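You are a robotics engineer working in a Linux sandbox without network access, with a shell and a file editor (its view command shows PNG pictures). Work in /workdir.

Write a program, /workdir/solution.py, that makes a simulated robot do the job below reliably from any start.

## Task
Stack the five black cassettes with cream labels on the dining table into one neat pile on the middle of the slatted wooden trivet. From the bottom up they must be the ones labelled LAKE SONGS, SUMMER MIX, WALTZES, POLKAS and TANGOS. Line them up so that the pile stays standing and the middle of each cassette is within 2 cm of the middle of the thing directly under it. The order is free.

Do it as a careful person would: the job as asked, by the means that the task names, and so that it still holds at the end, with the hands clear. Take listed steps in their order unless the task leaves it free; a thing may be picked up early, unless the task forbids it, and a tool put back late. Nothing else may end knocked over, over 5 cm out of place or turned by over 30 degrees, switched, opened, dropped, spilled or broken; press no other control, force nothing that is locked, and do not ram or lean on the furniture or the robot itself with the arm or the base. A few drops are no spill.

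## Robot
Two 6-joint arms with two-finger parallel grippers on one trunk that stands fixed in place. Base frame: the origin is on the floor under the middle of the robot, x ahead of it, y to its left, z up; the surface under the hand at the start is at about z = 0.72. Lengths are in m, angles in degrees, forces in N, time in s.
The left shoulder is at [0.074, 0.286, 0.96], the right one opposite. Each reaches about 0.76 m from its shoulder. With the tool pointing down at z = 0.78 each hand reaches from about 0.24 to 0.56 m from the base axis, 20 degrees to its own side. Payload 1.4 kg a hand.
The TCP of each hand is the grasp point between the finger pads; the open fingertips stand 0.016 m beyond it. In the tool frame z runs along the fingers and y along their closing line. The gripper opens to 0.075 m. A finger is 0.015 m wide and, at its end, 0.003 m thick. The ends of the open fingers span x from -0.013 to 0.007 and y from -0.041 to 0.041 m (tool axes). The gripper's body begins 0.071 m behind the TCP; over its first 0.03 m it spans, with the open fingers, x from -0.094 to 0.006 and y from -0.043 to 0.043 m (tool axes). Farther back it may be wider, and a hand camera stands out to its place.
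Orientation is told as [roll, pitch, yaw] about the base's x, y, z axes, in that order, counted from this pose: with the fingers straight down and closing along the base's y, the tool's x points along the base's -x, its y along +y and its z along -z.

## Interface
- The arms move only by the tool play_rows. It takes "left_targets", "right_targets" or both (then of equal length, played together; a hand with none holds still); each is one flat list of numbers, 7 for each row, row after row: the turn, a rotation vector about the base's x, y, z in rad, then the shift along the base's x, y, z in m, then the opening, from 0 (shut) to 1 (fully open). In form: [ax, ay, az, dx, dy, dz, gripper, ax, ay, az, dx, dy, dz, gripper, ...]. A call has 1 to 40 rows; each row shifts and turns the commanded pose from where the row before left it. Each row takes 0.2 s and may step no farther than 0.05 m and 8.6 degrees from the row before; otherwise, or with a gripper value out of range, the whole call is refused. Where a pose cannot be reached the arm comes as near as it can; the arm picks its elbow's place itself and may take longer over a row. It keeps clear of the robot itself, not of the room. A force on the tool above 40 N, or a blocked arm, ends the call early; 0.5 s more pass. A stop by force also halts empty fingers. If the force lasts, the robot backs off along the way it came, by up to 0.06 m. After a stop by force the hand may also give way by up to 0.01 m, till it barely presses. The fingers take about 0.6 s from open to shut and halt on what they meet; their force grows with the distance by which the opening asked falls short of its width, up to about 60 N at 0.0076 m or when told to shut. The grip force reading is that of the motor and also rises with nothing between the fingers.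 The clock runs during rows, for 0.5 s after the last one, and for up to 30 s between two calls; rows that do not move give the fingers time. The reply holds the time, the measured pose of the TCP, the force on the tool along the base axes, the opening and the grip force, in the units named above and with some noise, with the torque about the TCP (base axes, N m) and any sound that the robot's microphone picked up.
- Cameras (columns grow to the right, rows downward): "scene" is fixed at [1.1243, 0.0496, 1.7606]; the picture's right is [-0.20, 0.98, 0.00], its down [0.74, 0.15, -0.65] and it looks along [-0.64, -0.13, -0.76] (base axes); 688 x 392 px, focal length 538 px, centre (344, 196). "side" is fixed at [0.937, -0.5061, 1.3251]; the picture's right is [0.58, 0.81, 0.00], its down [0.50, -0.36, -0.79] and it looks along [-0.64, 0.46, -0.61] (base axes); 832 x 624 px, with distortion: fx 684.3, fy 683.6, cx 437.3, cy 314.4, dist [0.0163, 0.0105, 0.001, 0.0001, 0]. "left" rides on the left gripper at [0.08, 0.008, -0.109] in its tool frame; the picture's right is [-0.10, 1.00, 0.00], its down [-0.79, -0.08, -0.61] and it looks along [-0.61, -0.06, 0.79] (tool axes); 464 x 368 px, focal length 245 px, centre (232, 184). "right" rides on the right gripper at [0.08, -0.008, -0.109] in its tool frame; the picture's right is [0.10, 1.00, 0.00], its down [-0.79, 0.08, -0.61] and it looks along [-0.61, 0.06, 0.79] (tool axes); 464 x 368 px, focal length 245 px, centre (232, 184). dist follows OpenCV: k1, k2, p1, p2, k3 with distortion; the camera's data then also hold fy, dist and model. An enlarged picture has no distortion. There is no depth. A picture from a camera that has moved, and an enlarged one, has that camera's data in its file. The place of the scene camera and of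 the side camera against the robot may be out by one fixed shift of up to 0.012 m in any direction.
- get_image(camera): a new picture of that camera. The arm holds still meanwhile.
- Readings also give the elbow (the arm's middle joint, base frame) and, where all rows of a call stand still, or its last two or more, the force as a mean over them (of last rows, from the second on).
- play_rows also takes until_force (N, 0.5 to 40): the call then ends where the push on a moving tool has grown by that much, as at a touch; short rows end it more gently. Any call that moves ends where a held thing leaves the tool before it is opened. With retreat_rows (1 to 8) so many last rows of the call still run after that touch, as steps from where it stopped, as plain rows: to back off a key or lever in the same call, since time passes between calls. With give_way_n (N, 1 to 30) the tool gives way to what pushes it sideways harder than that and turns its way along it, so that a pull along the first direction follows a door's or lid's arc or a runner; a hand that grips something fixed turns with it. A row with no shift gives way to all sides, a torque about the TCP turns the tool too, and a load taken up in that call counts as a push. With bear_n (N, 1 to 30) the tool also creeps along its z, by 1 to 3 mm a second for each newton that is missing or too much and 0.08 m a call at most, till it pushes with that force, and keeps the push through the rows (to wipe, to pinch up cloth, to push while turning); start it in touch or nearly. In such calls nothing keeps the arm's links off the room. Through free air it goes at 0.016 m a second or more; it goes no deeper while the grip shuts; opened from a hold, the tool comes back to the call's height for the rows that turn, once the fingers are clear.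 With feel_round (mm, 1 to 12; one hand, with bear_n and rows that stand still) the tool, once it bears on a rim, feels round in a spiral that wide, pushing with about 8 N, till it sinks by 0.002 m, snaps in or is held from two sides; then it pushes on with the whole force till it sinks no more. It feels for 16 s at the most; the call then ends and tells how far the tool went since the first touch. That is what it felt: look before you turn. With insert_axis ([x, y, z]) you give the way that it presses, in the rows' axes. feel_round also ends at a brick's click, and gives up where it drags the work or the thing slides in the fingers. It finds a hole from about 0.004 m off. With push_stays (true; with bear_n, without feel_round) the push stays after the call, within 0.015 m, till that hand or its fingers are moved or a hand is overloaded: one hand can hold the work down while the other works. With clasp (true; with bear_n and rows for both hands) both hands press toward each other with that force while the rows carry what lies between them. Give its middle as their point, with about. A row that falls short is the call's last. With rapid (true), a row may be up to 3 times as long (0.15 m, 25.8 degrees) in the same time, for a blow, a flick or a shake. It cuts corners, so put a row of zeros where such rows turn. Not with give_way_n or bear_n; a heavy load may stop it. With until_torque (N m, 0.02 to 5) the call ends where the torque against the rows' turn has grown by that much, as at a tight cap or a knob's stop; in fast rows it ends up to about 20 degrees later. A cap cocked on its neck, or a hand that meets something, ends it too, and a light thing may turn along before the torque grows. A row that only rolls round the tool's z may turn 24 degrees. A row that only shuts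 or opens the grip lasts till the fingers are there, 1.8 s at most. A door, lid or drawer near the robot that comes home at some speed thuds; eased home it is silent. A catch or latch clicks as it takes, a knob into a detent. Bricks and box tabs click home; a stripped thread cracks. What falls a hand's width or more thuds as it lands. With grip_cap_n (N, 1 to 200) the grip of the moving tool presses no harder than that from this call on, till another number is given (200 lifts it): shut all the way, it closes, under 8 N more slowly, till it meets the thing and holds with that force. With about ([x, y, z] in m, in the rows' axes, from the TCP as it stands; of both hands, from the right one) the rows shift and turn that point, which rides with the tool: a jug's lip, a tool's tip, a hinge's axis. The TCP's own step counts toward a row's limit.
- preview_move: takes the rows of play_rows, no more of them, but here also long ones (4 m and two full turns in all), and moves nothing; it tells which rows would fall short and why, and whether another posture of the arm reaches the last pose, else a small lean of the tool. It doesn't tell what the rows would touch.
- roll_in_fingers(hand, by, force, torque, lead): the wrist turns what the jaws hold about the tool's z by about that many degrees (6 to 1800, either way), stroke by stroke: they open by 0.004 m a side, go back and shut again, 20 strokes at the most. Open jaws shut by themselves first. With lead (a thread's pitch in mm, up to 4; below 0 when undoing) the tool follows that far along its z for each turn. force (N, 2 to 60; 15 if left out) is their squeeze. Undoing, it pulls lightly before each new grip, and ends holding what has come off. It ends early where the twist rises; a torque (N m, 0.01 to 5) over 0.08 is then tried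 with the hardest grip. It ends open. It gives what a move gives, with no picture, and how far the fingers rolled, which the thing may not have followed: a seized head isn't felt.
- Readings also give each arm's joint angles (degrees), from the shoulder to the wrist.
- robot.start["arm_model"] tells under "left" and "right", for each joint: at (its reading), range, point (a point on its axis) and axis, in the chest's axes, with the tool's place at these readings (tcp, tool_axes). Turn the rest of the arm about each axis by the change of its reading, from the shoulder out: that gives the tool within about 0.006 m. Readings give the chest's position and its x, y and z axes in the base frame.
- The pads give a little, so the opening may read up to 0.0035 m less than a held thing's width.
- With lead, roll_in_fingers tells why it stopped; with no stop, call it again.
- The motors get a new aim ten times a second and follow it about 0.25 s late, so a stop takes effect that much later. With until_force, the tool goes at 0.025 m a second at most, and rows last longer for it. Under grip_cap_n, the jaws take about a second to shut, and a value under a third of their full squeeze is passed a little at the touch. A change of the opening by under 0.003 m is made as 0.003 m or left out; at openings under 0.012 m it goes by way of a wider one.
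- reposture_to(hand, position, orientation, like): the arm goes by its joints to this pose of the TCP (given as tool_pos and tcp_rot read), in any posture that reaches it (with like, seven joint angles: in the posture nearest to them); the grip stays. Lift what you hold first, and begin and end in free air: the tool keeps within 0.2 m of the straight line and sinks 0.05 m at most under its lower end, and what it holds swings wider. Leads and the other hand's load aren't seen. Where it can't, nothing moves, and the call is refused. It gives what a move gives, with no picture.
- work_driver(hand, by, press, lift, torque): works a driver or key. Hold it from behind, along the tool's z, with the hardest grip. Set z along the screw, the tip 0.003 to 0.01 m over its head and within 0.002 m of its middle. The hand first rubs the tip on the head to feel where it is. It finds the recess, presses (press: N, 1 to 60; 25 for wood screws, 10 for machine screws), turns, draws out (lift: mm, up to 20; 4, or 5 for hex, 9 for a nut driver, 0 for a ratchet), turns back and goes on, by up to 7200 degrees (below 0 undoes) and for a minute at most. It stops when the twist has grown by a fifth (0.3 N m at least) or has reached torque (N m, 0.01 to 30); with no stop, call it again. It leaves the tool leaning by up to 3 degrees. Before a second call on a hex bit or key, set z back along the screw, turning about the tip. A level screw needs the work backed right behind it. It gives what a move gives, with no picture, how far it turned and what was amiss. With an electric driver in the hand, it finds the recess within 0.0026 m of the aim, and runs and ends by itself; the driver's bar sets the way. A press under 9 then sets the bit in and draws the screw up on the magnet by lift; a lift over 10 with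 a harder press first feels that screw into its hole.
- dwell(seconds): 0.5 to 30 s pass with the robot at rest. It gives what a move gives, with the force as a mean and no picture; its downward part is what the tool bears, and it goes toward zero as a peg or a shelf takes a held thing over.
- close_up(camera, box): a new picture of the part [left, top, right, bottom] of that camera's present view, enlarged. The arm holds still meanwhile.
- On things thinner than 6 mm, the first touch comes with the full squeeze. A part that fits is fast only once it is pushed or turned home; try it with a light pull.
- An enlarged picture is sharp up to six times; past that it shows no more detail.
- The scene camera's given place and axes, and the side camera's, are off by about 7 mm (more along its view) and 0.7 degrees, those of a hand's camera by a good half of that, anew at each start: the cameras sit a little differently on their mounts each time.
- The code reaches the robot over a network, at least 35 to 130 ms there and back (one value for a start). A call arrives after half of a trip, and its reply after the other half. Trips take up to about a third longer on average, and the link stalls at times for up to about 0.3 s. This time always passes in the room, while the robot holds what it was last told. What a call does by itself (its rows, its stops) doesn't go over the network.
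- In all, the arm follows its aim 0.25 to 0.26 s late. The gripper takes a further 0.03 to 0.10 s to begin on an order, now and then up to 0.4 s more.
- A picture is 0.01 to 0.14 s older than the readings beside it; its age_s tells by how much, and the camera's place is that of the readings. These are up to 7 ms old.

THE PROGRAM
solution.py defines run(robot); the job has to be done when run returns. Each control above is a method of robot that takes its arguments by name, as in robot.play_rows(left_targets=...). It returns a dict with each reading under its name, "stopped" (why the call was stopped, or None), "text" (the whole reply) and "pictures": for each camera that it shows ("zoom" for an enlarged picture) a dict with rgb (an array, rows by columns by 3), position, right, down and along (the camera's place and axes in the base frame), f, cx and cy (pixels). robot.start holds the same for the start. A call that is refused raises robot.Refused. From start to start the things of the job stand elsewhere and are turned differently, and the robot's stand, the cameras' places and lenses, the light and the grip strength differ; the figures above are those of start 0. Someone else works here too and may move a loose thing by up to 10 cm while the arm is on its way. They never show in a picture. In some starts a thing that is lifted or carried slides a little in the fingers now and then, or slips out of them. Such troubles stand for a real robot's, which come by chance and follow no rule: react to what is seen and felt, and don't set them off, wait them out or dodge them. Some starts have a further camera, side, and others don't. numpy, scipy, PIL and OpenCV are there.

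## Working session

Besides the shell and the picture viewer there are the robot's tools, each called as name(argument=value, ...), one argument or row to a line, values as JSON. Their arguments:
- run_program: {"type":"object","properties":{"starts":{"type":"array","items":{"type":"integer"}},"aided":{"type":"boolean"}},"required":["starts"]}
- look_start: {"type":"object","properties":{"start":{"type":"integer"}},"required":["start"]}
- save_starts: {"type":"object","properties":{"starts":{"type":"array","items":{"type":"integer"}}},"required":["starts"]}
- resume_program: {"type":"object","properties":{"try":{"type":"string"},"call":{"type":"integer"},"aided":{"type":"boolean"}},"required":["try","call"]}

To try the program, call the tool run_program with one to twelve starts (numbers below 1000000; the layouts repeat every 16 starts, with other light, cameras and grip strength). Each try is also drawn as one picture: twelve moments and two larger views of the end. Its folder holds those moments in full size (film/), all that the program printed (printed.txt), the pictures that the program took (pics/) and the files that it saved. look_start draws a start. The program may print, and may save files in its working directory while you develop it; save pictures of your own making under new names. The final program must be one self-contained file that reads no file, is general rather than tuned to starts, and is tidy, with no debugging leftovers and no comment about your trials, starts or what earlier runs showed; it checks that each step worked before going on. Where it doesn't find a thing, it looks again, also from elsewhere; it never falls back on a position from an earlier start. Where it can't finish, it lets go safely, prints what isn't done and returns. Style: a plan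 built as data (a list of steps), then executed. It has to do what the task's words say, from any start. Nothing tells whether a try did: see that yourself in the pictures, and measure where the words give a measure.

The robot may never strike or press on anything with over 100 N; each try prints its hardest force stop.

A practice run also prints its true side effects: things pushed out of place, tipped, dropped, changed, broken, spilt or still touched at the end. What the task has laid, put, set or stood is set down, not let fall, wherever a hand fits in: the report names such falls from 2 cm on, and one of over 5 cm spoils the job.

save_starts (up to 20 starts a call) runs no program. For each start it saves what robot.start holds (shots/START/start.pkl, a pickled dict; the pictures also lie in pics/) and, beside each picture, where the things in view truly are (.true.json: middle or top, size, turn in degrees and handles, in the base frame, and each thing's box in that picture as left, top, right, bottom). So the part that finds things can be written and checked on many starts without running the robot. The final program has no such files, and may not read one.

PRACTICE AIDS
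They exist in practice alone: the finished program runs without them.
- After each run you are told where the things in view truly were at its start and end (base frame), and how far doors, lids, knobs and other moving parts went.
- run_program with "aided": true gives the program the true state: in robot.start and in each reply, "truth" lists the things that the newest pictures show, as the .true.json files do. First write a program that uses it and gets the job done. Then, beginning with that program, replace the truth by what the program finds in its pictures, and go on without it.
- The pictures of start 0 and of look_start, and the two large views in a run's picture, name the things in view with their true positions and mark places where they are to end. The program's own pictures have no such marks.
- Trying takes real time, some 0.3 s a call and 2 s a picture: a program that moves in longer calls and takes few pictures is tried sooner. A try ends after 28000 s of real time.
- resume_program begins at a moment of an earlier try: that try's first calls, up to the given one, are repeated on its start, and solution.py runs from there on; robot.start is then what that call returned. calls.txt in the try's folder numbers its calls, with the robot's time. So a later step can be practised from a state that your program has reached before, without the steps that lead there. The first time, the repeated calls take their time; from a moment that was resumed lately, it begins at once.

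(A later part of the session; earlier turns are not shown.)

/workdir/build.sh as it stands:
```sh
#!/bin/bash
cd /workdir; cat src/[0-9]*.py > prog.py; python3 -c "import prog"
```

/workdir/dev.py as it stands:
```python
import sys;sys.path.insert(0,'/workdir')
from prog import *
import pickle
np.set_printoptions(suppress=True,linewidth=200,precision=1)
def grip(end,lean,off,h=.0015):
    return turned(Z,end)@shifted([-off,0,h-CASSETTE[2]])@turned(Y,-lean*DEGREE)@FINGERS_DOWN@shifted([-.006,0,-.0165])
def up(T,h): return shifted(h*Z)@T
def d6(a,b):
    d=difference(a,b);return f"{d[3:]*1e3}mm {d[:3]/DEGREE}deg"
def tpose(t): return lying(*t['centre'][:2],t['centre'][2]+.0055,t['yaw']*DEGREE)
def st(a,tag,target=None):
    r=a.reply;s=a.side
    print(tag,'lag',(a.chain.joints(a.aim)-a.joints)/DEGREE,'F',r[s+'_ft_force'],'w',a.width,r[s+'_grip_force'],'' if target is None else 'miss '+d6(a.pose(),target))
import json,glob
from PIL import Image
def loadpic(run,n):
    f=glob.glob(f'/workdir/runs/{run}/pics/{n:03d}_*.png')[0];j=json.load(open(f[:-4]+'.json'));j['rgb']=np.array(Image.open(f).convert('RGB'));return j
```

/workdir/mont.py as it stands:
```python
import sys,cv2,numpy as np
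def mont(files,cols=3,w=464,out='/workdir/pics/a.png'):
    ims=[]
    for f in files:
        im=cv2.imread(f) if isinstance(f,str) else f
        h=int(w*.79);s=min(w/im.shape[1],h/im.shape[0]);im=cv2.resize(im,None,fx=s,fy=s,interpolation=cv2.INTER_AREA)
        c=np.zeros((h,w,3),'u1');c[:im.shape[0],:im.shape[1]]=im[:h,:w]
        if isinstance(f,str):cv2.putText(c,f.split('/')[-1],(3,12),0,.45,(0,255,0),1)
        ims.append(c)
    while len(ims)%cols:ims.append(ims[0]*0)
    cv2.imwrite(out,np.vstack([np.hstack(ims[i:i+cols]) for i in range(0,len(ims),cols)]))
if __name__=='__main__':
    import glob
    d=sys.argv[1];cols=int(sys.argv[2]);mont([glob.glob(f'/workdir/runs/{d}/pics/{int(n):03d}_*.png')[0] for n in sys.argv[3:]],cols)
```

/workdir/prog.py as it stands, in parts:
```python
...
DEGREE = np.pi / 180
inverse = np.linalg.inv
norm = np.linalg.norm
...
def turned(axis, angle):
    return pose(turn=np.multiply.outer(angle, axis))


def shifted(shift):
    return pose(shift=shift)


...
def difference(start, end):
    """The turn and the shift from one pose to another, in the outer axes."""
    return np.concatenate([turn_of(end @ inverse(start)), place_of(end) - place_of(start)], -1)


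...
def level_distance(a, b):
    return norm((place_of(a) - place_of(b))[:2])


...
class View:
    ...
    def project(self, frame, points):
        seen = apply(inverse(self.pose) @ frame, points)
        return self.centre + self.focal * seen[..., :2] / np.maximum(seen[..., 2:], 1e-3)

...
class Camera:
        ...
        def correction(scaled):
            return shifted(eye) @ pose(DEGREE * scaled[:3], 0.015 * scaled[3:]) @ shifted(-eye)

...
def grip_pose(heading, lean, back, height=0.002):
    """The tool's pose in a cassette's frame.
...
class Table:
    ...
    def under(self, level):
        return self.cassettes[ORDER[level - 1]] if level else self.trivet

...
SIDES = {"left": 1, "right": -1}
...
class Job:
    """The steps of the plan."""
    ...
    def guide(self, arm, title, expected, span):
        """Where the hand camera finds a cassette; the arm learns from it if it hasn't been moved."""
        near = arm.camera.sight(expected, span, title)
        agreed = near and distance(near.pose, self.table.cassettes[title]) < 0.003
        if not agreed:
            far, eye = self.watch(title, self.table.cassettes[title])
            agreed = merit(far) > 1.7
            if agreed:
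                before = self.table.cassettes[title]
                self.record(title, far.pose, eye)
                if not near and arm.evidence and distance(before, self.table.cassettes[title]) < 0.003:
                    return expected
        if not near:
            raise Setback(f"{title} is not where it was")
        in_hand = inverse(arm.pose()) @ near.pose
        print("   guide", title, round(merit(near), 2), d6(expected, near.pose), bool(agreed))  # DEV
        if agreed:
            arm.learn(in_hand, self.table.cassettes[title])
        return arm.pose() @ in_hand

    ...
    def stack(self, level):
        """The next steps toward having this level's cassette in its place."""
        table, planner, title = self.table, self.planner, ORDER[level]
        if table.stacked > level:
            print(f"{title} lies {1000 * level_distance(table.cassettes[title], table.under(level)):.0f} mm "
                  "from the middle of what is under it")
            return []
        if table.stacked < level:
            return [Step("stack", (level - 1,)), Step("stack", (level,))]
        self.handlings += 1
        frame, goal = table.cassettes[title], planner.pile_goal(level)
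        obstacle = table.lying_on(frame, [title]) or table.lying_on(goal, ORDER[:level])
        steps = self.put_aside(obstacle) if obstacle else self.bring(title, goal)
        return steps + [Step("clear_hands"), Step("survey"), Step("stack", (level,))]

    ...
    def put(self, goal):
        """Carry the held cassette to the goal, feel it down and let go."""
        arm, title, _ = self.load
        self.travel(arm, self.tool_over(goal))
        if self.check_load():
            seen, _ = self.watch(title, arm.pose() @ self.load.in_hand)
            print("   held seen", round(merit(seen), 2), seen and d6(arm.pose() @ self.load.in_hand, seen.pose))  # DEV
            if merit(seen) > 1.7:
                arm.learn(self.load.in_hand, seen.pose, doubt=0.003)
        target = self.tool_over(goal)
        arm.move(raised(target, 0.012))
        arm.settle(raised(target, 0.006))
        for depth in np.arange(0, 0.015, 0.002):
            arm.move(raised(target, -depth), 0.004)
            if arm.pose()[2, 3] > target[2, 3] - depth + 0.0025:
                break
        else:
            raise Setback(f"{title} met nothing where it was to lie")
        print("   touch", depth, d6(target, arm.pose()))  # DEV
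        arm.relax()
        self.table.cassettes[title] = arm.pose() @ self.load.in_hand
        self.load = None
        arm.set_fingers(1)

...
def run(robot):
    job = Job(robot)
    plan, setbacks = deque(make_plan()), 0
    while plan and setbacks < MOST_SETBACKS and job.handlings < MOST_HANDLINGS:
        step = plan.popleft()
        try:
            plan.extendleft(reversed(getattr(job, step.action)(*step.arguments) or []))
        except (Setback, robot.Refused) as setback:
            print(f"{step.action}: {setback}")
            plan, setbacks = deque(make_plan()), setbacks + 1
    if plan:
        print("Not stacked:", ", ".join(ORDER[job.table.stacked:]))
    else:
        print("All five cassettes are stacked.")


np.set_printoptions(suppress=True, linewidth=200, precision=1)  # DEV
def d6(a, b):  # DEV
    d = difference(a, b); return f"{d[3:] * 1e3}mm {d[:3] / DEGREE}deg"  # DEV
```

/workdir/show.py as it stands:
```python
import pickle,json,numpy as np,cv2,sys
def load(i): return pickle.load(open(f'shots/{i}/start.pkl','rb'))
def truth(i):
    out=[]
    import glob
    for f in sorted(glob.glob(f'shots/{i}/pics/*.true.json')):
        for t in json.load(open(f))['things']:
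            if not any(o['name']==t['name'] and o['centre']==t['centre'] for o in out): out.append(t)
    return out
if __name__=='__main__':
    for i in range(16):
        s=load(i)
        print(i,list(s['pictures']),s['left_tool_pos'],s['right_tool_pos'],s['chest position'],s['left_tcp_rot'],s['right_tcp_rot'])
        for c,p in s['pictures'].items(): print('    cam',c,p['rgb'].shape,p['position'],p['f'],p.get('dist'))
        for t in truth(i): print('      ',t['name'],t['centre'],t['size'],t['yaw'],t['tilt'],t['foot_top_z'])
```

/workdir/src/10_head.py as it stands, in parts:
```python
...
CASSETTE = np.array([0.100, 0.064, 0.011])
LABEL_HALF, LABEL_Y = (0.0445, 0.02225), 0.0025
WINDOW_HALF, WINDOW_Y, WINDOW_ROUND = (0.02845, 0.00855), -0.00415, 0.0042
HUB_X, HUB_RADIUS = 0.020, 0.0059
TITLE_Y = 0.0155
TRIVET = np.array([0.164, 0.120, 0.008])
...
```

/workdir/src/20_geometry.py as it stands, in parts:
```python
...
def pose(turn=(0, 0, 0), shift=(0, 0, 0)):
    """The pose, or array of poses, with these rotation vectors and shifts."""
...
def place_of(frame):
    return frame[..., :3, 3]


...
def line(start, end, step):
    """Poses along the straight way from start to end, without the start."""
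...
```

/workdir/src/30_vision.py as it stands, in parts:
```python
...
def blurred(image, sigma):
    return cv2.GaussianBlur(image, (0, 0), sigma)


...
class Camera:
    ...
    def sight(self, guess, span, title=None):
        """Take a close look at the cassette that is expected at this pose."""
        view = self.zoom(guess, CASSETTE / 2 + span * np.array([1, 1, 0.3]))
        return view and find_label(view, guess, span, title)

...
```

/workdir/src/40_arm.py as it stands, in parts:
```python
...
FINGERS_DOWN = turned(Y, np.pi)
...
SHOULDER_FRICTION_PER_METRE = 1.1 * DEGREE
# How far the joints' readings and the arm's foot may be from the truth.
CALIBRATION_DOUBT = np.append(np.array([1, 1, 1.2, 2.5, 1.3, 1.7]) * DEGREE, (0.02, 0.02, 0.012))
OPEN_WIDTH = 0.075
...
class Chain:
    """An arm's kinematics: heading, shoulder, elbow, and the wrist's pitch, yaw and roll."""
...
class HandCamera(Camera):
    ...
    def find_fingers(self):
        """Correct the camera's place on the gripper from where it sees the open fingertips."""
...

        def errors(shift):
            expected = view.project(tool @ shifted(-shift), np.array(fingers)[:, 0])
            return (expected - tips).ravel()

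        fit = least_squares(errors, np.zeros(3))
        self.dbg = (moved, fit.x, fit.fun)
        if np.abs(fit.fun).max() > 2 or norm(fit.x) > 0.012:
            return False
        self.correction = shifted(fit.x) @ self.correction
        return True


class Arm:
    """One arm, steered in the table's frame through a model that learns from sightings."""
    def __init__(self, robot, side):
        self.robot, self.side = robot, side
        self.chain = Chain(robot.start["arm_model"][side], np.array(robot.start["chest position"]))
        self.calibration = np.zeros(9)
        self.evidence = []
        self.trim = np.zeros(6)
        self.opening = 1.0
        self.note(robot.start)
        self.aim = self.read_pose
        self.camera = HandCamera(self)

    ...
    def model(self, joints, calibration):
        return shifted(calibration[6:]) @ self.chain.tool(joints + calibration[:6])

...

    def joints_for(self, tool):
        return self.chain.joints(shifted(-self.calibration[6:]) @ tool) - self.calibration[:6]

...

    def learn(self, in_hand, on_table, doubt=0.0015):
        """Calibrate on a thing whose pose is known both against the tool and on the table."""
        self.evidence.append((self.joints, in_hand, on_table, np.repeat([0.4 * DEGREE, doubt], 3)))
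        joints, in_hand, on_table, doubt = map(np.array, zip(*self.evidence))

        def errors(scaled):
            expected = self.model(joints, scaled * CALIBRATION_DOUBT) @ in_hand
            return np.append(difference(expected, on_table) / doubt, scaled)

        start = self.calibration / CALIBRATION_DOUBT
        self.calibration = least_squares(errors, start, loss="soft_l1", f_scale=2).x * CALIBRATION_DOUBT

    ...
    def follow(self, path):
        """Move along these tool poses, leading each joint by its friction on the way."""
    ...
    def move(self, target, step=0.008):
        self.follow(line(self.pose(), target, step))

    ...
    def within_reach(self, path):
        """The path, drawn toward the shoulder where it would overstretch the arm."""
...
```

View /workdir/runs/009_start0/film.png

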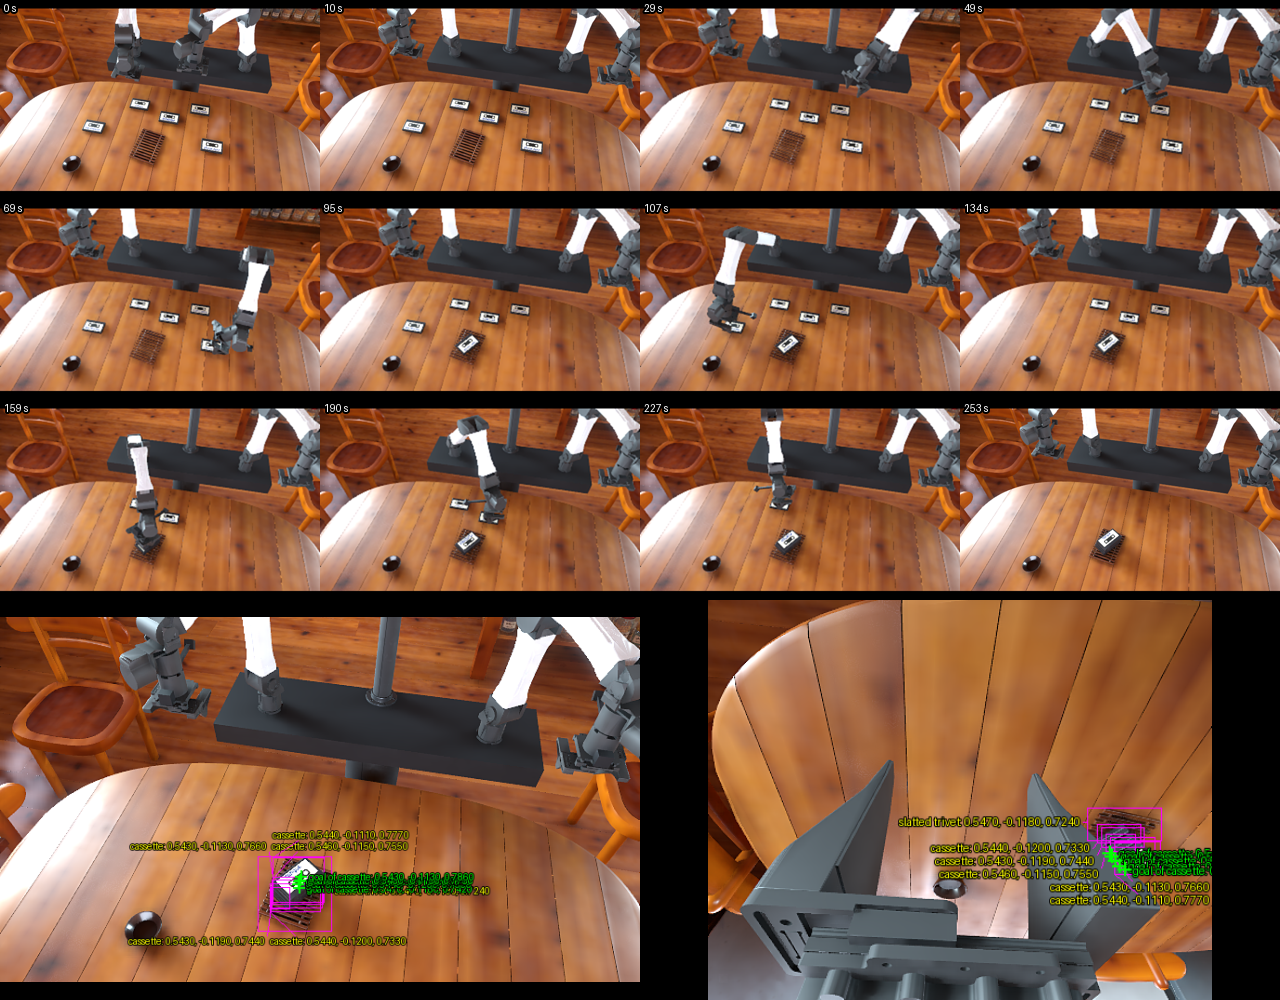

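```bash
cd /workdir; ls runs/009_start0; wc -l src/*; head -32 runs/009_start0/printed.txt; tail -3 runs/009_start0/printed.txt
```

```text
calls.txt
film
film.png
pics
printed.txt
solution.py
   30 src/10_head.py
   92 src/15_lettering.py
   92 src/20_geometry.py
  302 src/30_vision.py
  198 src/40_arm.py
  225 src/50_plan.py
  354 src/60_job.py
    5 src/90_dev.py
 1298 total
   trivet scene 0.87 0.87 0.0022
   fingers left [-3.   0.5 -2. ] [-0.2 -1.8  0.1  1.7]
   guide LAKE SONGS 2.0 [12.3  4.5 -2. ]mm [1.1 0.3 0.1]deg True
   guide POLKAS 2.0 [-7.2 -2.   3.8]mm [-0.4  0.6 -0.2]deg True
   fingers right [-2.9 -1.9  2.1] [-0.1  1.1  0.1 -1.2]
   guide SUMMER MIX 2.0 [ 6.5  7.8 -1.8]mm [ 0.4  0.2 -0. ]deg True
   guide WALTZES 2.0 [1.3 4.1 3.8]mm [ 0.3  0.6 -0.2]deg True
   guide POLKAS 2.0 [ 4.3 -0.5 -1. ]mm [ 0.4 -0.  -0.5]deg True
   costs LAKE SONGS 1.59 None heading -35 inward 0.0
   approach LAKE SONGS left lean 40 [-18.5   0.    6.5]
   guide LAKE SONGS 2.0 [-3.6 -2.5 -1.3]mm [ 0.4  0.6 -0.2]deg True
   guide LAKE SONGS 1.79 [1.3 0.2 1. ]mm [-0.1 -0.1  0.1]deg True
   down [-0.7  0.3 -1.7]mm [ 0.1  0.2 -0.1]deg
   load LAKE SONGS 1.78 [ 0.   1.  -0.1]mm [0.1 0.  0.1]deg [-11.2   1.6  15.6]
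   load LAKE SONGS 0.74 [-0.3 -0.   0.4]mm [-0.1 -0.   0.1]deg [-11.5   1.6  16. ]
   held seen 2.0 [-1.9 -1.2 -4.6]mm [ 0.4  0.2 -0.2]deg
   touch 0.0 [ 0.3 -0.3  4.8]mm [-0.  -0.1 -0.2]deg
   trivet scene 0.54 0.54 0.0
LAKE SONGS lies 2 mm from the middle of what is under it
   costs SUMMER MIX 0.62 None heading -35 inward 0.0017
   approach SUMMER MIX right lean 16 [0.4 0.  7.8]
   guide SUMMER MIX 2.0 [-2.3 -3.   0.1]mm [-0.9 -0.2  0.2]deg True
   guide SUMMER MIX 2.0 [-1.1 -1.  -0. ]mm [-0.1 -0.3 -0.1]deg False
   down [ 0.7 -0.1 -0.2]mm [ 0.1 -0.1 -0. ]deg
   load SUMMER MIX 2.0 [ 0.6  4.6 -0.4]mm [ 0.  -0.1 -0.5]deg [4.1 1.7 7.2]
   load SUMMER MIX 1.0 [-0.  -0.   0.1]mm [ 0.2  0.  -0.1]deg [4.1 1.7 7.3]
   held seen 0.83 [-1.8  1.1  0.4]mm [-0.2  0.1  0. ]deg
   touch 0.004 [ 1.3 -0.9  0.1]mm [ 0.1 -0.2 -0.1]deg
   trivet scene 0.49 0.49 0.0
SUMMER MIX lies 1 mm from the middle of what is under it
   costs WALTZES 0.62 None heading -35 inward 0.0023
   approach WALTZES right lean 16 [-0.4  0.   7.8]
   trivet scene 0.43 0.42 0.015
TANGOS lies 2 mm from the middle of what is under it
All five cassettes are stacked.
```

```bash
cd /workdir; cat > ed.py <<'E'
def sub(f,*pairs):
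    p='/workdir/src/'+f;s=open(p).read()
    for a,b in zip(pairs[::2],pairs[1::2]):
        assert s.count(a)==1,(f,s.count(a),a)
        s=s.replace(a,b)
    open(p,'w').write(s)
E
sed -i 's/print("   \(.*\)# DEV/dev("   \1# DEV/' src/*.py
python3 - <<'E'
from ed import sub
sub('10_head.py','(0.0445, 0.02225), 0.0025','(0.0445, 0.02225), 0.004','-0.00415','-0.00265','TITLE_Y = 0.0155','TITLE_Y = 0.017')
sub('40_arm.py','''        def errors(shift):
            expected = view.project(tool @ shifted(-shift), np.array(fingers)[:, 0])
            return (expected - tips).ravel()

        fit = least_squares(errors, np.zeros(3))
        self.dbg = (moved, fit.x, fit.fun)
        if np.abs(fit.fun).max() > 2 or norm(fit.x) > 0.012:
            return False
        self.correction = shifted(fit.x) @ self.correction
        return True
''','''        def correction(values):
            return shifted(values[:3]) @ self.mount @ turned(Z, values[3]) @ inverse(self.mount)

        def errors(values):
            expected = view.project(tool @ inverse(correction(values)), np.array(fingers)[:, 0])
            return (expected - tips).ravel()

        values = least_squares(errors, np.zeros(4)).x
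        dev("   fingers", self.name, values[:3] * 1e3, round(values[3] / DEGREE, 2))  # DEV
        if norm(values[:3]) > 0.014 or abs(values[3]) > 2 * DEGREE:
            return False
        self.correction = correction(values) @ self.correction
        return True
''',
'''# How far the joints' readings and the arm's foot may be from the truth.
CALIBRATION_DOUBT = np.append(np.array([1, 1, 1.2, 2.5, 1.3, 1.7]) * DEGREE, (0.02, 0.02, 0.012))''',
'''# How far the joints' readings, the arm's foot and the tool may be from the truth.
CALIBRATION_DOUBT = np.concatenate([np.array([1, 1, 1.2, 2.5, 1.3, 1.7]) * DEGREE,
                                    (0.02, 0.02, 0.012), (0.002, 0.002, 0.002)])''',
'self.calibration = np.zeros(9)','self.calibration = 0 * CALIBRATION_DOUBT',
'''        return shifted(calibration[6:]) @ self.chain.tool(joints + calibration[:6])''',
'''        offsets, foot, tool = np.split(calibration, (6, 9))
        return shifted(foot) @ self.chain.tool(joints + offsets) @ shifted(tool)''',
'''    def joints_for(self, tool):
        return self.chain.joints(shifted(-self.calibration[6:]) @ tool) - self.calibration[:6]''',
'''    def joints_for(self, target):
        offsets, foot, tool = np.split(self.calibration, (6, 9))
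        return self.chain.joints(shifted(-foot) @ target @ shifted(-tool)) - offsets''',
'''    def learn(self, in_hand, on_table, doubt=0.0015):
        """Calibrate on a thing whose pose is known both against the tool and on the table."""
        self.evidence.append((self.joints, in_hand, on_table, np.repeat([0.4 * DEGREE, doubt], 3)))
        joints, in_hand, on_table, doubt = map(np.array, zip(*self.evidence))
''','''    def learn(self, in_hand, on_table):
        """Calibrate on a thing whose pose is known both against the tool and on the table."""
        self.evidence.append((self.joints, in_hand, on_table))
        joints, in_hand, on_table = map(np.array, zip(*self.evidence))
        doubt = np.tile(np.repeat([0.4 * DEGREE, 0.002], 3), (len(joints), 1))
        doubt[-1, 3:] /= 3  # the arm's present posture matters most
''')
sub('60_job.py','''        dev("   fingers", side, arm.camera.dbg[1] * 1e3, arm.camera.dbg[2])  # DEV
''','',', seen.pose, doubt=0.003)',', seen.pose)',
'''                    return expected
''','''                    dev("   BLIND guide", title)  # DEV
                    return expected
''','''            print(f"{step.action}: {setback}")
''','''            print(f"{step.action}: {setback}")
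            dev("SETBACK", step.action, setback)  # DEV
''','''    job = Job(robot)
''','''    robot = Spy(robot)  # DEV
    job = Job(robot)
''')
open('src/90_dev.py','w').write('''

np.set_printoptions(suppress=True, linewidth=200, precision=1)  # DEV
def d6(a, b):  # DEV
    d = difference(a, b); return f"{d[3:] * 1e3}mm {d[:3] / DEGREE}deg"  # DEV
class Spy:  # DEV
    calls, force = 0, 0  # DEV
    def __init__(self, robot): self.robot = robot  # DEV
    def __getattr__(self, name):  # DEV
        thing = getattr(self.robot, name)  # DEV
        if name in ("start", "Refused"): return thing  # DEV
        def call(**k):  # DEV
            Spy.calls += 1; r = thing(**k)  # DEV
            f = max(norm(r.get(s + "_ft_force", 0)) for s in SIDES)  # DEV
            if f > 14: dev("   FORCE", round(f, 1))  # DEV
            if r.get("stopped"): dev("   STOPPED", r["stopped"], [l for l in r["text"].splitlines() if not l.startswith(("left_", "right_", "chest"))])  # DEV
            return r  # DEV
        return call  # DEV
def dev(*a):  # DEV
    print(Spy.calls, *a, file=open("dev.txt", "a"))  # DEV
''')
sub('60_job.py','''            print(f"{title} lies {1000 * level_distance(table.cassettes[title], table.under(level)):.0f} mm "
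                  "from the middle of what is under it")
''','''            dev("   placed", title, d6(table.under(level), table.cassettes[title]))  # DEV
''')
E
./build.sh && cp prog.py solution.py
```

```text
(no output)
```

run_program(
  starts=[1,4,7,12,13,15],
)

```text
start 1: the program ran to its end; ended at 307 s after 242 calls; force stops 0; side effects: none; picture: runs/010_start1/film.png
truly, at the start (base frame, m): cassette middle [0.468, 0.169, 0.725], turned -90.0 degrees; slatted trivet middle [0.535, 0.003, 0.724], turned -102.0 degrees; cassette middle [0.535, -0.197, 0.725], turned -90.0 degrees; cassette middle [0.386, 0.15, 0.725], turned -90.0 degrees; cassette middle [0.325, 0.028, 0.725], turned -90.0 degrees; cassette middle [0.349, -0.166, 0.725], turned -90.0 degrees
truly, at the end (base frame, m): cassette middle [0.532, 0.002, 0.733], turned 0.0 degrees; slatted trivet middle [0.535, 0.003, 0.724], turned -102.0 degrees; cassette middle [0.534, 0.003, 0.744], turned 180.0 degrees; cassette middle [0.534, 0.003, 0.755], turned 0.0 degrees; cassette middle [0.534, 0.002, 0.766], turned 0.0 degrees; cassette middle [0.533, 0.002, 0.777], turned -1.0 degrees
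take: SUMMER MIX is not where it was
put: the left arm was stopped: stopped in row 5 (left hand): the held thing left the tool; the commanded pose is now the measured one
All five cassettes are stacked.

start 4: the program ran to its end; ended at 674 s after 511 calls; force stops 0; side effects: tape is still touched; picture: runs/010_start4/film.png
truly, at the start (base frame, m): cassette middle [0.546, 0.268, 0.725], turned -90.0 degrees; slatted trivet middle [0.67, -0.052, 0.724], turned -137.0 degrees; cassette middle [0.542, -0.27, 0.725], turned -90.0 degrees; cassette middle [0.378, 0.098, 0.725], turned -90.0 degrees; cassette middle [0.477, -0.023, 0.725], turned -90.0 degrees; cassette middle [0.402, -0.201, 0.725], turned -90.0 degrees
truly, at the end (base frame, m): cassette middle [0.542, 0.261, 0.725], turned -76.0 degrees; slatted trivet middle [0.67, -0.052, 0.724], turned -137.0 degrees; cassette middle [0.542, -0.27, 0.725], turned -90.0 degrees; cassette middle [0.378, 0.098, 0.725], turned -90.0 degrees; cassette middle [0.477, -0.023, 0.725], turned -90.0 degrees; cassette middle [0.402, -0.201, 0.725], turned -90.0 degrees
take: LAKE SONGS needs another grip
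take: LAKE SONGS needs another grip
drag: the fingers did not get down beside LAKE SONGS
take: the fingers did not get down beside LAKE SONGS
take: the fingers did not get down beside LAKE SONGS
take: LAKE SONGS needs another grip
drag: the fingers did not get down beside LAKE SONGS
drag: the fingers did not get down beside LAKE SONGS
drag: the fingers did not get down beside LAKE SONGS
drag: the fingers did not get down beside LAKE SONGS
drag: the fingers did not get down beside LAKE SONGS
take: the fingers did not get down beside LAKE SONGS
take: the fingers did not get down beside LAKE SONGS
take: the fingers did not get down beside LAKE SONGS
take: the fingers did not get down beside LAKE SONGS
take: the fingers did not get down beside LAKE SONGS
take: the fingers did not get down beside LAKE SONGS
take: the fingers did not get down beside LAKE SONGS
take: the fingers did not get down beside LAKE SONGS
take: LAKE SONGS needs another grip
drag: the fingers did not get down beside LAKE SONGS
take: the fingers did not get down beside LAKE SONGS
take: the fingers did not get down beside LAKE SONGS
take: the fingers did not get down beside LAKE SONGS
take: the fingers did not get down beside LAKE SONGS
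Not stacked: LAKE SONGS, SUMMER MIX, WALTZES, POLKAS, TANGOS

start 7: the program ran to its end; ended at 818 s after 606 calls; force stops 0; side effects: none; picture: runs/010_start7/film.png
truly, at the start (base frame, m): cassette middle [0.583, 0.26, 0.725], turned -90.0 degrees; slatted trivet middle [0.682, 0.013, 0.724], turned 144.0 degrees; cassette middle [0.613, -0.299, 0.725], turned -90.0 degrees; cassette middle [0.482, 0.097, 0.725], turned -90.0 degrees; cassette middle [0.392, -0.065, 0.725], turned -90.0 degrees; cassette middle [0.421, -0.268, 0.725], turned -90.0 degrees
truly, at the end (base frame, m): cassette middle [0.685, 0.01, 0.733], turned 5.0 degrees; slatted trivet middle [0.682, 0.013, 0.724], turned 144.0 degrees; cassette middle [0.54, -0.27, 0.725], turned -101.0 degrees; cassette middle [0.482, 0.097, 0.725], turned -90.0 degrees; cassette middle [0.392, -0.065, 0.725], turned -90.0 degrees; cassette middle [0.421, -0.268, 0.725], turned -90.0 degrees; small dish middle [0.81, -0.372, 0.731], turned -90.0 degrees
take: the fingers did not get down beside SUMMER MIX
drag: the fingers did not get down beside SUMMER MIX
drag: the fingers did not get down beside SUMMER MIX
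drag: the fingers did not get down beside SUMMER MIX
drag: the fingers did not get down beside SUMMER MIX
drag: the fingers did not get down beside SUMMER MIX
drag: the fingers did not get down beside SUMMER MIX
drag: the fingers did not get down beside SUMMER MIX
drag: the fingers did not get down beside SUMMER MIX
drag: the fingers did not get down beside SUMMER MIX
drag: the fingers did not get down beside SUMMER MIX
drag: the fingers did not get down beside SUMMER MIX
drag: the fingers did not get down beside SUMMER MIX
drag: the fingers did not get down beside SUMMER MIX
drag: the fingers did not get down beside SUMMER MIX
drag: the fingers did not get down beside SUMMER MIX
drag: the fingers did not get down beside SUMMER MIX
drag: the fingers did not get down beside SUMMER MIX
drag: the fingers did not get down beside SUMMER MIX
drag: the fingers did not get down beside SUMMER MIX
drag: the fingers did not get down beside SUMMER MIX
take: the fingers did not get down beside SUMMER MIX
drag: the fingers did not get down beside SUMMER MIX
drag: the fingers did not get down beside SUMMER MIX
drag: the fingers did not get down beside SUMMER MIX
Not stacked: SUMMER MIX, WALTZES, POLKAS, TANGOS

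start 12: the program ran to its end; ended at 331 s after 252 calls; force stops 0; side effects: none; picture: runs/010_start12/film.png
truly, at the start (base frame, m): cassette middle [0.605, 0.268, 0.725], turned -90.0 degrees; slatted trivet middle [0.66, 0.016, 0.724], turned 32.0 degrees; cassette middle [0.544, -0.21, 0.725], turned -90.0 degrees; cassette middle [0.399, 0.235, 0.725], turned -90.0 degrees; cassette middle [0.37, 0.054, 0.725], turned -90.0 degrees; cassette middle [0.39, -0.084, 0.725], turned -90.0 degrees
truly, at the end (base frame, m): cassette middle [0.664, 0.013, 0.733], turned 5.0 degrees; slatted trivet middle [0.66, 0.016, 0.724], turned 32.0 degrees; cassette middle [0.668, 0.015, 0.744], turned -175.0 degrees; cassette middle [0.669, 0.016, 0.755], turned -174.0 degrees; cassette middle [0.67, 0.017, 0.766], turned 5.0 degrees; cassette middle [0.672, 0.013, 0.777], turned 5.0 degrees
take: the left arm did not get to its place
take: the fingers did not get down beside LAKE SONGS
All five cassettes are stacked.

start 13: the program ran to its end; ended at 285 s after 214 calls; force stops 0; side effects: none; picture: runs/010_start13/film.png
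truly, at the start (base frame, m): cassette middle [0.55, 0.324, 0.725], turned -90.0 degrees; slatted trivet middle [0.593, -0.013, 0.724], turned -163.0 degrees; cassette middle [0.615, -0.34, 0.725], turned -90.0 degrees; cassette middle [0.423, 0.146, 0.725], turned -90.0 degrees; cassette middle [0.393, -0.017, 0.725], turned -90.0 degrees; cassette middle [0.403, -0.139, 0.725], turned -90.0 degrees
truly, at the end (base frame, m): cassette middle [0.594, -0.013, 0.733], turned 175.0 degrees; slatted trivet middle [0.593, -0.013, 0.724], turned -163.0 degrees; cassette middle [0.595, -0.011, 0.744], turned -4.0 degrees; cassette middle [0.597, -0.011, 0.755], turned 176.0 degrees; cassette middle [0.596, -0.01, 0.766], turned 176.0 degrees; cassette middle [0.595, -0.01, 0.777], turned 176.0 degrees
All five cassettes are stacked.

start 15: the program ran to its end; ended at 704 s after 556 calls; force stops 0; side effects: none; picture: runs/010_start15/film.png
truly, at the start (base frame, m): cassette middle [0.544, 0.32, 0.725], turned -90.0 degrees; slatted trivet middle [0.593, -0.115, 0.724], turned -26.0 degrees; cassette middle [0.511, -0.294, 0.725], turned -90.0 degrees; cassette middle [0.409, 0.136, 0.725], turned -90.0 degrees; cassette middle [0.328, -0.012, 0.725], turned -90.0 degrees; cassette middle [0.399, -0.137, 0.725], turned -90.0 degrees
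truly, at the end (base frame, m): cassette middle [0.546, 0.351, 0.725], turned -100.0 degrees; slatted trivet middle [0.593, -0.115, 0.724], turned -26.0 degrees; cassette middle [0.511, -0.294, 0.725], turned -90.0 degrees; cassette middle [0.409, 0.136, 0.725], turned -90.0 degrees; cassette middle [0.328, -0.012, 0.725], turned -90.0 degrees; cassette middle [0.399, -0.137, 0.725], turned -90.0 degrees
take: the fingers did not get down beside LAKE SONGS
drag: the fingers did not get down beside LAKE SONGS
drag: the fingers did not get down beside LAKE SONGS
take: the fingers did not get down beside LAKE SONGS
drag: the fingers did not get down beside LAKE SONGS
drag: the fingers did not get down beside LAKE SONGS
drag: the fingers did not get down beside LAKE SONGS
drag: the fingers did not get down beside LAKE SONGS
drag: the fingers did not get down beside LAKE SONGS
drag: the fingers did not get down beside LAKE SONGS
drag: the fingers did not get down beside LAKE SONGS
drag: the fingers did not get down beside LAKE SONGS
drag: the fingers did not get down beside LAKE SONGS
drag: the fingers did not get down beside LAKE SONGS
drag: the fingers did not get down beside LAKE SONGS
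drag: the fingers did not get down beside LAKE SONGS
drag: the fingers did not get down beside LAKE SONGS
drag: the fingers did not get down beside LAKE SONGS
drag: the fingers did not get down beside LAKE SONGS
drag: the fingers did not get down beside LAKE SONGS
drag: the fingers did not get down beside LAKE SONGS
drag: the fingers did not get down beside LAKE SONGS
drag: the fingers did not get down beside LAKE SONGS
drag: the fingers did not get down beside LAKE SONGS
drag: the fingers did not get down beside LAKE SONGS
Not stacked: LAKE SONGS, SUMMER MIX, WALTZES, POLKAS, TANGOS
```

```bash
cd /workdir; head -24 runs/010_start15/dev.txt | cut -c1-170; echo; head -24 runs/010_start4/dev.txt| cut -c1-170; echo; grep -B6 -A8 -m1 STOPPED runs/010_start1/dev.txt | cut -c1-330; grep -h fingers.*\\[ runs/010*/dev.txt; python3 - <<'E'
from dev import *
import show
s=show.load(0);c=Chain(s['arm_model']['left'],np.array([0,0,.96]))
for x in np.arange(.53,.56,.004):print(round(x,3),c.joints(shifted([x,.3,.78])@FINGERS_DOWN)[2]/DEGREE,end=' | ')
E
```

```text
21    trivet scene 0.87 0.76 0.0032
26    fingers left [ 0.9 -4.1  0.8] 0.42
29    guide LAKE SONGS 2.0 [-5.3  3.2 -6.9]mm [ 1.7  3.1 -0.9]deg True
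33    guide WALTZES 2.0 [-3.7 -1.4  0.4]mm [-0.7  0.4 -0.1]deg True
35    guide POLKAS 2.0 [ 1.8 -0.   0.1]mm [-0.3  0.   0.2]deg True
41    fingers right [-10.   -5.1  13.9] 1.87
46    fingers right [-9.6  6.9 14. ] -2.45
51    fingers right [ 1.6 -0.2 -2.9] 0.1
54    guide SUMMER MIX 2.0 [-3.1  9.8 -1.9]mm [1.5 0.1 0.2]deg True
57    guide TANGOS 2.0 [ 0.4  6.5 -0.1]mm [ 0.3 -0.1  0.2]deg True
60    guide POLKAS 2.0 [3.1 0.6 0.7]mm [0.1 0.1 0. ]deg True
61    costs LAKE SONGS 4.55 3.79 heading -30 inward 0.0
61    approach LAKE SONGS left lean 48 [20.5 -0.   5.4]
64    guide LAKE SONGS 2.0 [-11.5   4.5  -2.6]mm [ 1.3  2.4 -0.3]deg True
68    guide LAKE SONGS 1.98 [10.7 -3.6  5.2]mm [-0.3 -1.6  0.2]deg True
73 SETBACK take the fingers did not get down beside LAKE SONGS
75    trivet scene 0.87 0.87 0.0
80    costs LAKE SONGS 5.28 4.09 heading -30 inward 0.0
80    approach LAKE SONGS left lean 12 [-64.6   0.    8.7]
83    guide LAKE SONGS 2.0 [-0.2 -0.   0.3]mm [0.3 0.2 0.2]deg True
88    guide LAKE SONGS 0.6 [ 2.6  1.7 -1.1]mm [ 0.2 -0.3  0.2]deg True
93 SETBACK drag the fingers did not get down beside LAKE SONGS
96    trivet scene 0.87 0.87 0.0
101    costs LAKE SONGS 5.15 4.08 heading -30 inward 0.0

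21    trivet scene 0.77 0.77 0.0036
26    fingers left [-5.2 -3.4  2.6] 0.33
29    guide LAKE SONGS 2.0 [-33.3   7.   -9.6]mm [ 0.9  6.  -3.7]deg True
32    guide WALTZES 2.0 [-8.8  2.9 -1. ]mm [ 0.1  0.8 -0.3]deg True
34    guide POLKAS 2.0 [-0.  -2.2  1.6]mm [-0.6 -0.  -0.1]deg True
40    fingers right [2.  0.9 2.7] -0.04
44    guide TANGOS 2.0 [-34.6  16.9   1.5]mm [-0.5 -4.3  1.3]deg True
47    guide SUMMER MIX 2.0 [-2.1 -3.7 -0.6]mm [-0.4 -0.5 -0.4]deg True
50    guide POLKAS 2.0 [ 8.4 -0.1  4. ]mm [ 0.  -0.3 -0.4]deg True
51    costs LAKE SONGS None None heading 25 inward 0.0
51    approach LAKE SONGS left lean 12 [1.6 0.  7.7]
54    guide LAKE SONGS 2.0 [-21.5  -2.1 -14.3]mm [-0.2  4.2 -0.2]deg True
54 SETBACK take LAKE SONGS needs another grip
56    trivet scene 0.77 0.77 0.0
62    costs LAKE SONGS 5.36 5.01 heading -20 inward 0.008
62    approach LAKE SONGS left lean 48 [-43.5   0.    5.4]
66    guide LAKE SONGS 2.0 [ -5.7 -11.   -8.6]mm [-1.3  5.2 -0.6]deg True
66 SETBACK take LAKE SONGS needs another grip
68    trivet scene 0.77 0.77 0.0
74    costs LAKE SONGS 7.54 4.85 heading -20 inward 0.004
74    approach LAKE SONGS left lean 12 [-64.6   0.    8.7]
78    guide LAKE SONGS 0.75 [19.9 -3.1 16.4]mm [-1.1 -0.2 -0.2]deg True
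83    guide LAKE SONGS 0.59 [1.7 2.1 0.1]mm [ 0.2 -0.7  0. ]deg True
88 SETBACK drag the fingers did not get down beside LAKE SONGS

134    costs WALTZES 0.76 None heading 180 inward 0.0012
134    approach WALTZES left lean 24 [-1.9  0.   7.7]
136    guide WALTZES 2.0 [-1.2 -0.9 -0.7]mm [-0.1  0.2 -0.2]deg True
139    guide WALTZES 1.96 [ 0.8 -0.2  1.1]mm [-0.2 -0.2  0.1]deg True
142    down [-1.7  0.4 -0.8]mm [-0.   0.1  0. ]deg
145    load WALTZES 1.86 [ 0.7 -2.4 -0.4]mm [ 0.1  0.1 -0.1]deg [1.2 0.  6.5]
146    STOPPED stopped in row 5 (left hand): the held thing left the tool; the commanded pose is now the measured one ['t: 172.1', "left joints allow a turn about the tool's z of: [50.0, -190.0]", 'stopped in row 5 (left hand): the held thing left the tool; the commanded pose is now the measured one']
146 SETBACK put the left arm was stopped: stopped in row 5 (left hand): the held thing left the tool; the commanded pose is now the measured one
149    trivet scene 0.38 0.38 0.0
153    placed LAKE SONGS [-3.  -0.9 11. ]mm [  0.    0.  -78.1]deg
153    placed SUMMER MIX [ 1.5  1.7 11. ]mm [  0.   0. 180.]deg
153    costs WALTZES 0.76 None heading 180 inward 0.0012
153    approach WALTZES left lean 24 [-1.9  0.   7.7]
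155    guide WALTZES 2.0 [-0.6  0.4 -1.2]mm [-0.1  0.2 -0.2]deg True
158    guide WALTZES 1.92 [ 0.1 -0.8  1.3]mm [-0.2 -0.2  0. ]deg True
27    fingers left [-2.6 -2.7  3.2] -0.56
42    fingers right [ 0.2 -0.3  4.1] -0.15
27    fingers left [ 0.2 -4.3  5.9] 0.11
41    fingers right [2.9 4.  1.8] -0.49
25    fingers left [ 5.8  2.6 -7.8] 0.13
38    fingers right [1.4 2.6 9.5] -0.31
26    fingers left [ 0.9 -4.1  0.8] 0.42
41    fingers right [-10.   -5.1  13.9] 1.87
46    fingers right [-9.6  6.9 14. ] -2.45
51    fingers right [ 1.6 -0.2 -2.9] 0.1
26    fingers left [-5.2 -3.4  2.6] 0.33
40    fingers right [2.  0.9 2.7] -0.04
26    fingers left [ 4.7 -0.3 -2.6] -0.2
40    fingers right [-2.4  0.2  0.2] -0.31
0.53 44.56318166140894 | 0.534 41.04399520030336 | 0.538 37.008447873593084 | 0.542 32.11881081505405 | 0.546 25.338088518052515 | 0.55 13.773741499131116 | 0.554 13.773741499131116 | 0.558 13.773741499131116 | 
```

```bash
cd /workdir; ls runs/010_start15/pics/0[34]*.png | xargs -n1 basename | tr '\n' ' '; python3 - <<'E'
from dev import *
from mont import mont
ims=[]
for a,b in((39,41),(44,46)):
    s,v=[np.float32(loadpic('010_start15',n)['rgb']) for n in(a,b)]
    m=np.clip(norm(blurred(v-s,1),axis=2)/20-.5,0,1)
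    ims+=[np.uint8(s[...,::-1]),np.uint8(v[...,::-1]),np.uint8(np.dstack([m]*3)*255)]
mont(ims,3,400)
E
cat > solution.py <<'E'
import sys;sys.path.insert(0,'/workdir')
from dev import *
def run(robot):
    a=Arm(robot,'left');log=[]
    cs=[t for t in robot.start['truth'] if t['name']=='cassette']
    a.move(shifted([.25,.45,.98])@FINGERS_DOWN,.026);a.camera.find_fingers()
    for i,seq in((0,[(-90,20,p) for p in(0,10,20,10,0,-5,0,5)]+[(-90,45,p) for p in(0,10,0)]+[(0,l,0) for l in(10,30,45)]+[(-45,30,0)]),(2,[(-90,20,p) for p in(0,-15,0,15)]+[(-40,l,0) for l in(-10,0,10,30,45,0)]+[(40,20,0),(-110,40,0)])):
        W=tpose(cs[i])
        for hd,lean,pitch in seq:
            T=shifted(place_of(W))@turned(Y,-pitch*DEGREE)@grip_pose(hd*DEGREE,lean*DEGREE,.07,.10)
            T=a.within_reach(T[None])[0]
            try:a.follow(a.within_reach(line(a.pose(),T,.025)))
            except Setback as e:print(e)
            s=a.camera.sight(W,.07)
            log.append(dict(tag=(i,hd,lean,pitch),q=a.joints,read=a.read_pose,aim=a.aim,ih=s and inverse(a.pose())@s.pose,W=W,raw=a.reply['left_joint angles'],text=a.reply['text'][-200:]))
    pickle.dump((log,a.chain),open('log.pkl','wb'))
E
```

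```text
030_zoom.png 031_zoom.png 033_zoom.png 034_zoom.png 035_zoom.png 038_zoom.png 043_zoom.png 046_zoom.png Traceback (most recent call last):
  File "<stdin>", line 5, in <module>
  File "/workdir/dev.py", line 17, in loadpic
    f=glob.glob(f'/workdir/runs/{run}/pics/{n:03d}_*.png')[0];j=json.load(open(f[:-4]+'.json'));j['rgb']=np.array(Image.open(f).convert('RGB'));return j
      ~~~~~~~~~~~~~~~~~~~~~~~~~~~~~~~~~~~~~~~~~~~~~~~~~~~~^^^
IndexError: list index out of range
```

View /workdir/pics/a.png

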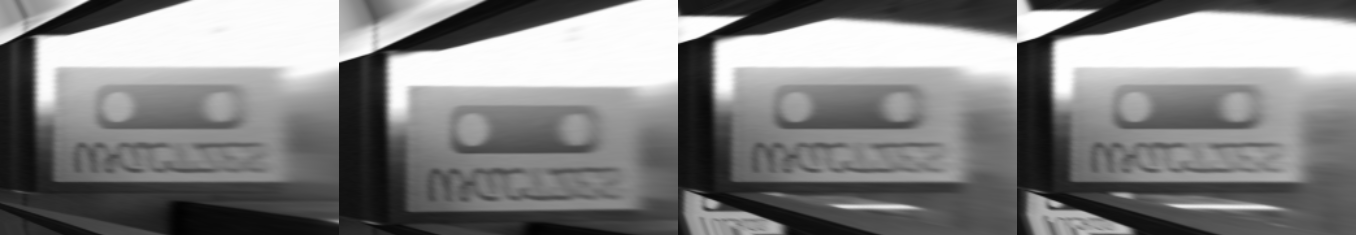

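run_program(
  starts=[4,15],
  aided=true,
)

```text
start 4: the program ran to its end; ended at 67 s after 59 calls; force stops 0; side effects: none; picture: runs/011_start4/film.png
truly, at the start (base frame, m): cassette middle [0.546, 0.268, 0.725], turned -90.0 degrees; slatted trivet middle [0.67, -0.052, 0.724], turned -137.0 degrees; cassette middle [0.542, -0.27, 0.725], turned -90.0 degrees; cassette middle [0.378, 0.098, 0.725], turned -90.0 degrees; cassette middle [0.477, -0.023, 0.725], turned -90.0 degrees; cassette middle [0.402, -0.201, 0.725], turned -90.0 degrees
truly, at the end (base frame, m): cassette middle [0.546, 0.268, 0.725], turned -90.0 degrees; slatted trivet middle [0.67, -0.052, 0.724], turned -137.0 degrees; cassette middle [0.542, -0.27, 0.725], turned -90.0 degrees; cassette middle [0.378, 0.098, 0.725], turned -90.0 degrees; cassette middle [0.477, -0.023, 0.725], turned -90.0 degrees; cassette middle [0.402, -0.201, 0.725], turned -90.0 degrees

start 15: the program ran to its end; ended at 65 s after 59 calls; force stops 0; side effects: none; picture: runs/011_start15/film.png
truly, at the start (base frame, m): cassette middle [0.544, 0.32, 0.725], turned -90.0 degrees; slatted trivet middle [0.593, -0.115, 0.724], turned -26.0 degrees; cassette middle [0.511, -0.294, 0.725], turned -90.0 degrees; cassette middle [0.409, 0.136, 0.725], turned -90.0 degrees; cassette middle [0.328, -0.012, 0.725], turned -90.0 degrees; cassette middle [0.399, -0.137, 0.725], turned -90.0 degrees
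truly, at the end (base frame, m): cassette middle [0.544, 0.32, 0.725], turned -90.0 degrees; slatted trivet middle [0.593, -0.115, 0.724], turned -26.0 degrees; cassette middle [0.511, -0.294, 0.725], turned -90.0 degrees; cassette middle [0.409, 0.136, 0.725], turned -90.0 degrees; cassette middle [0.328, -0.012, 0.725], turned -90.0 degrees; cassette middle [0.399, -0.137, 0.725], turned -90.0 degrees
```

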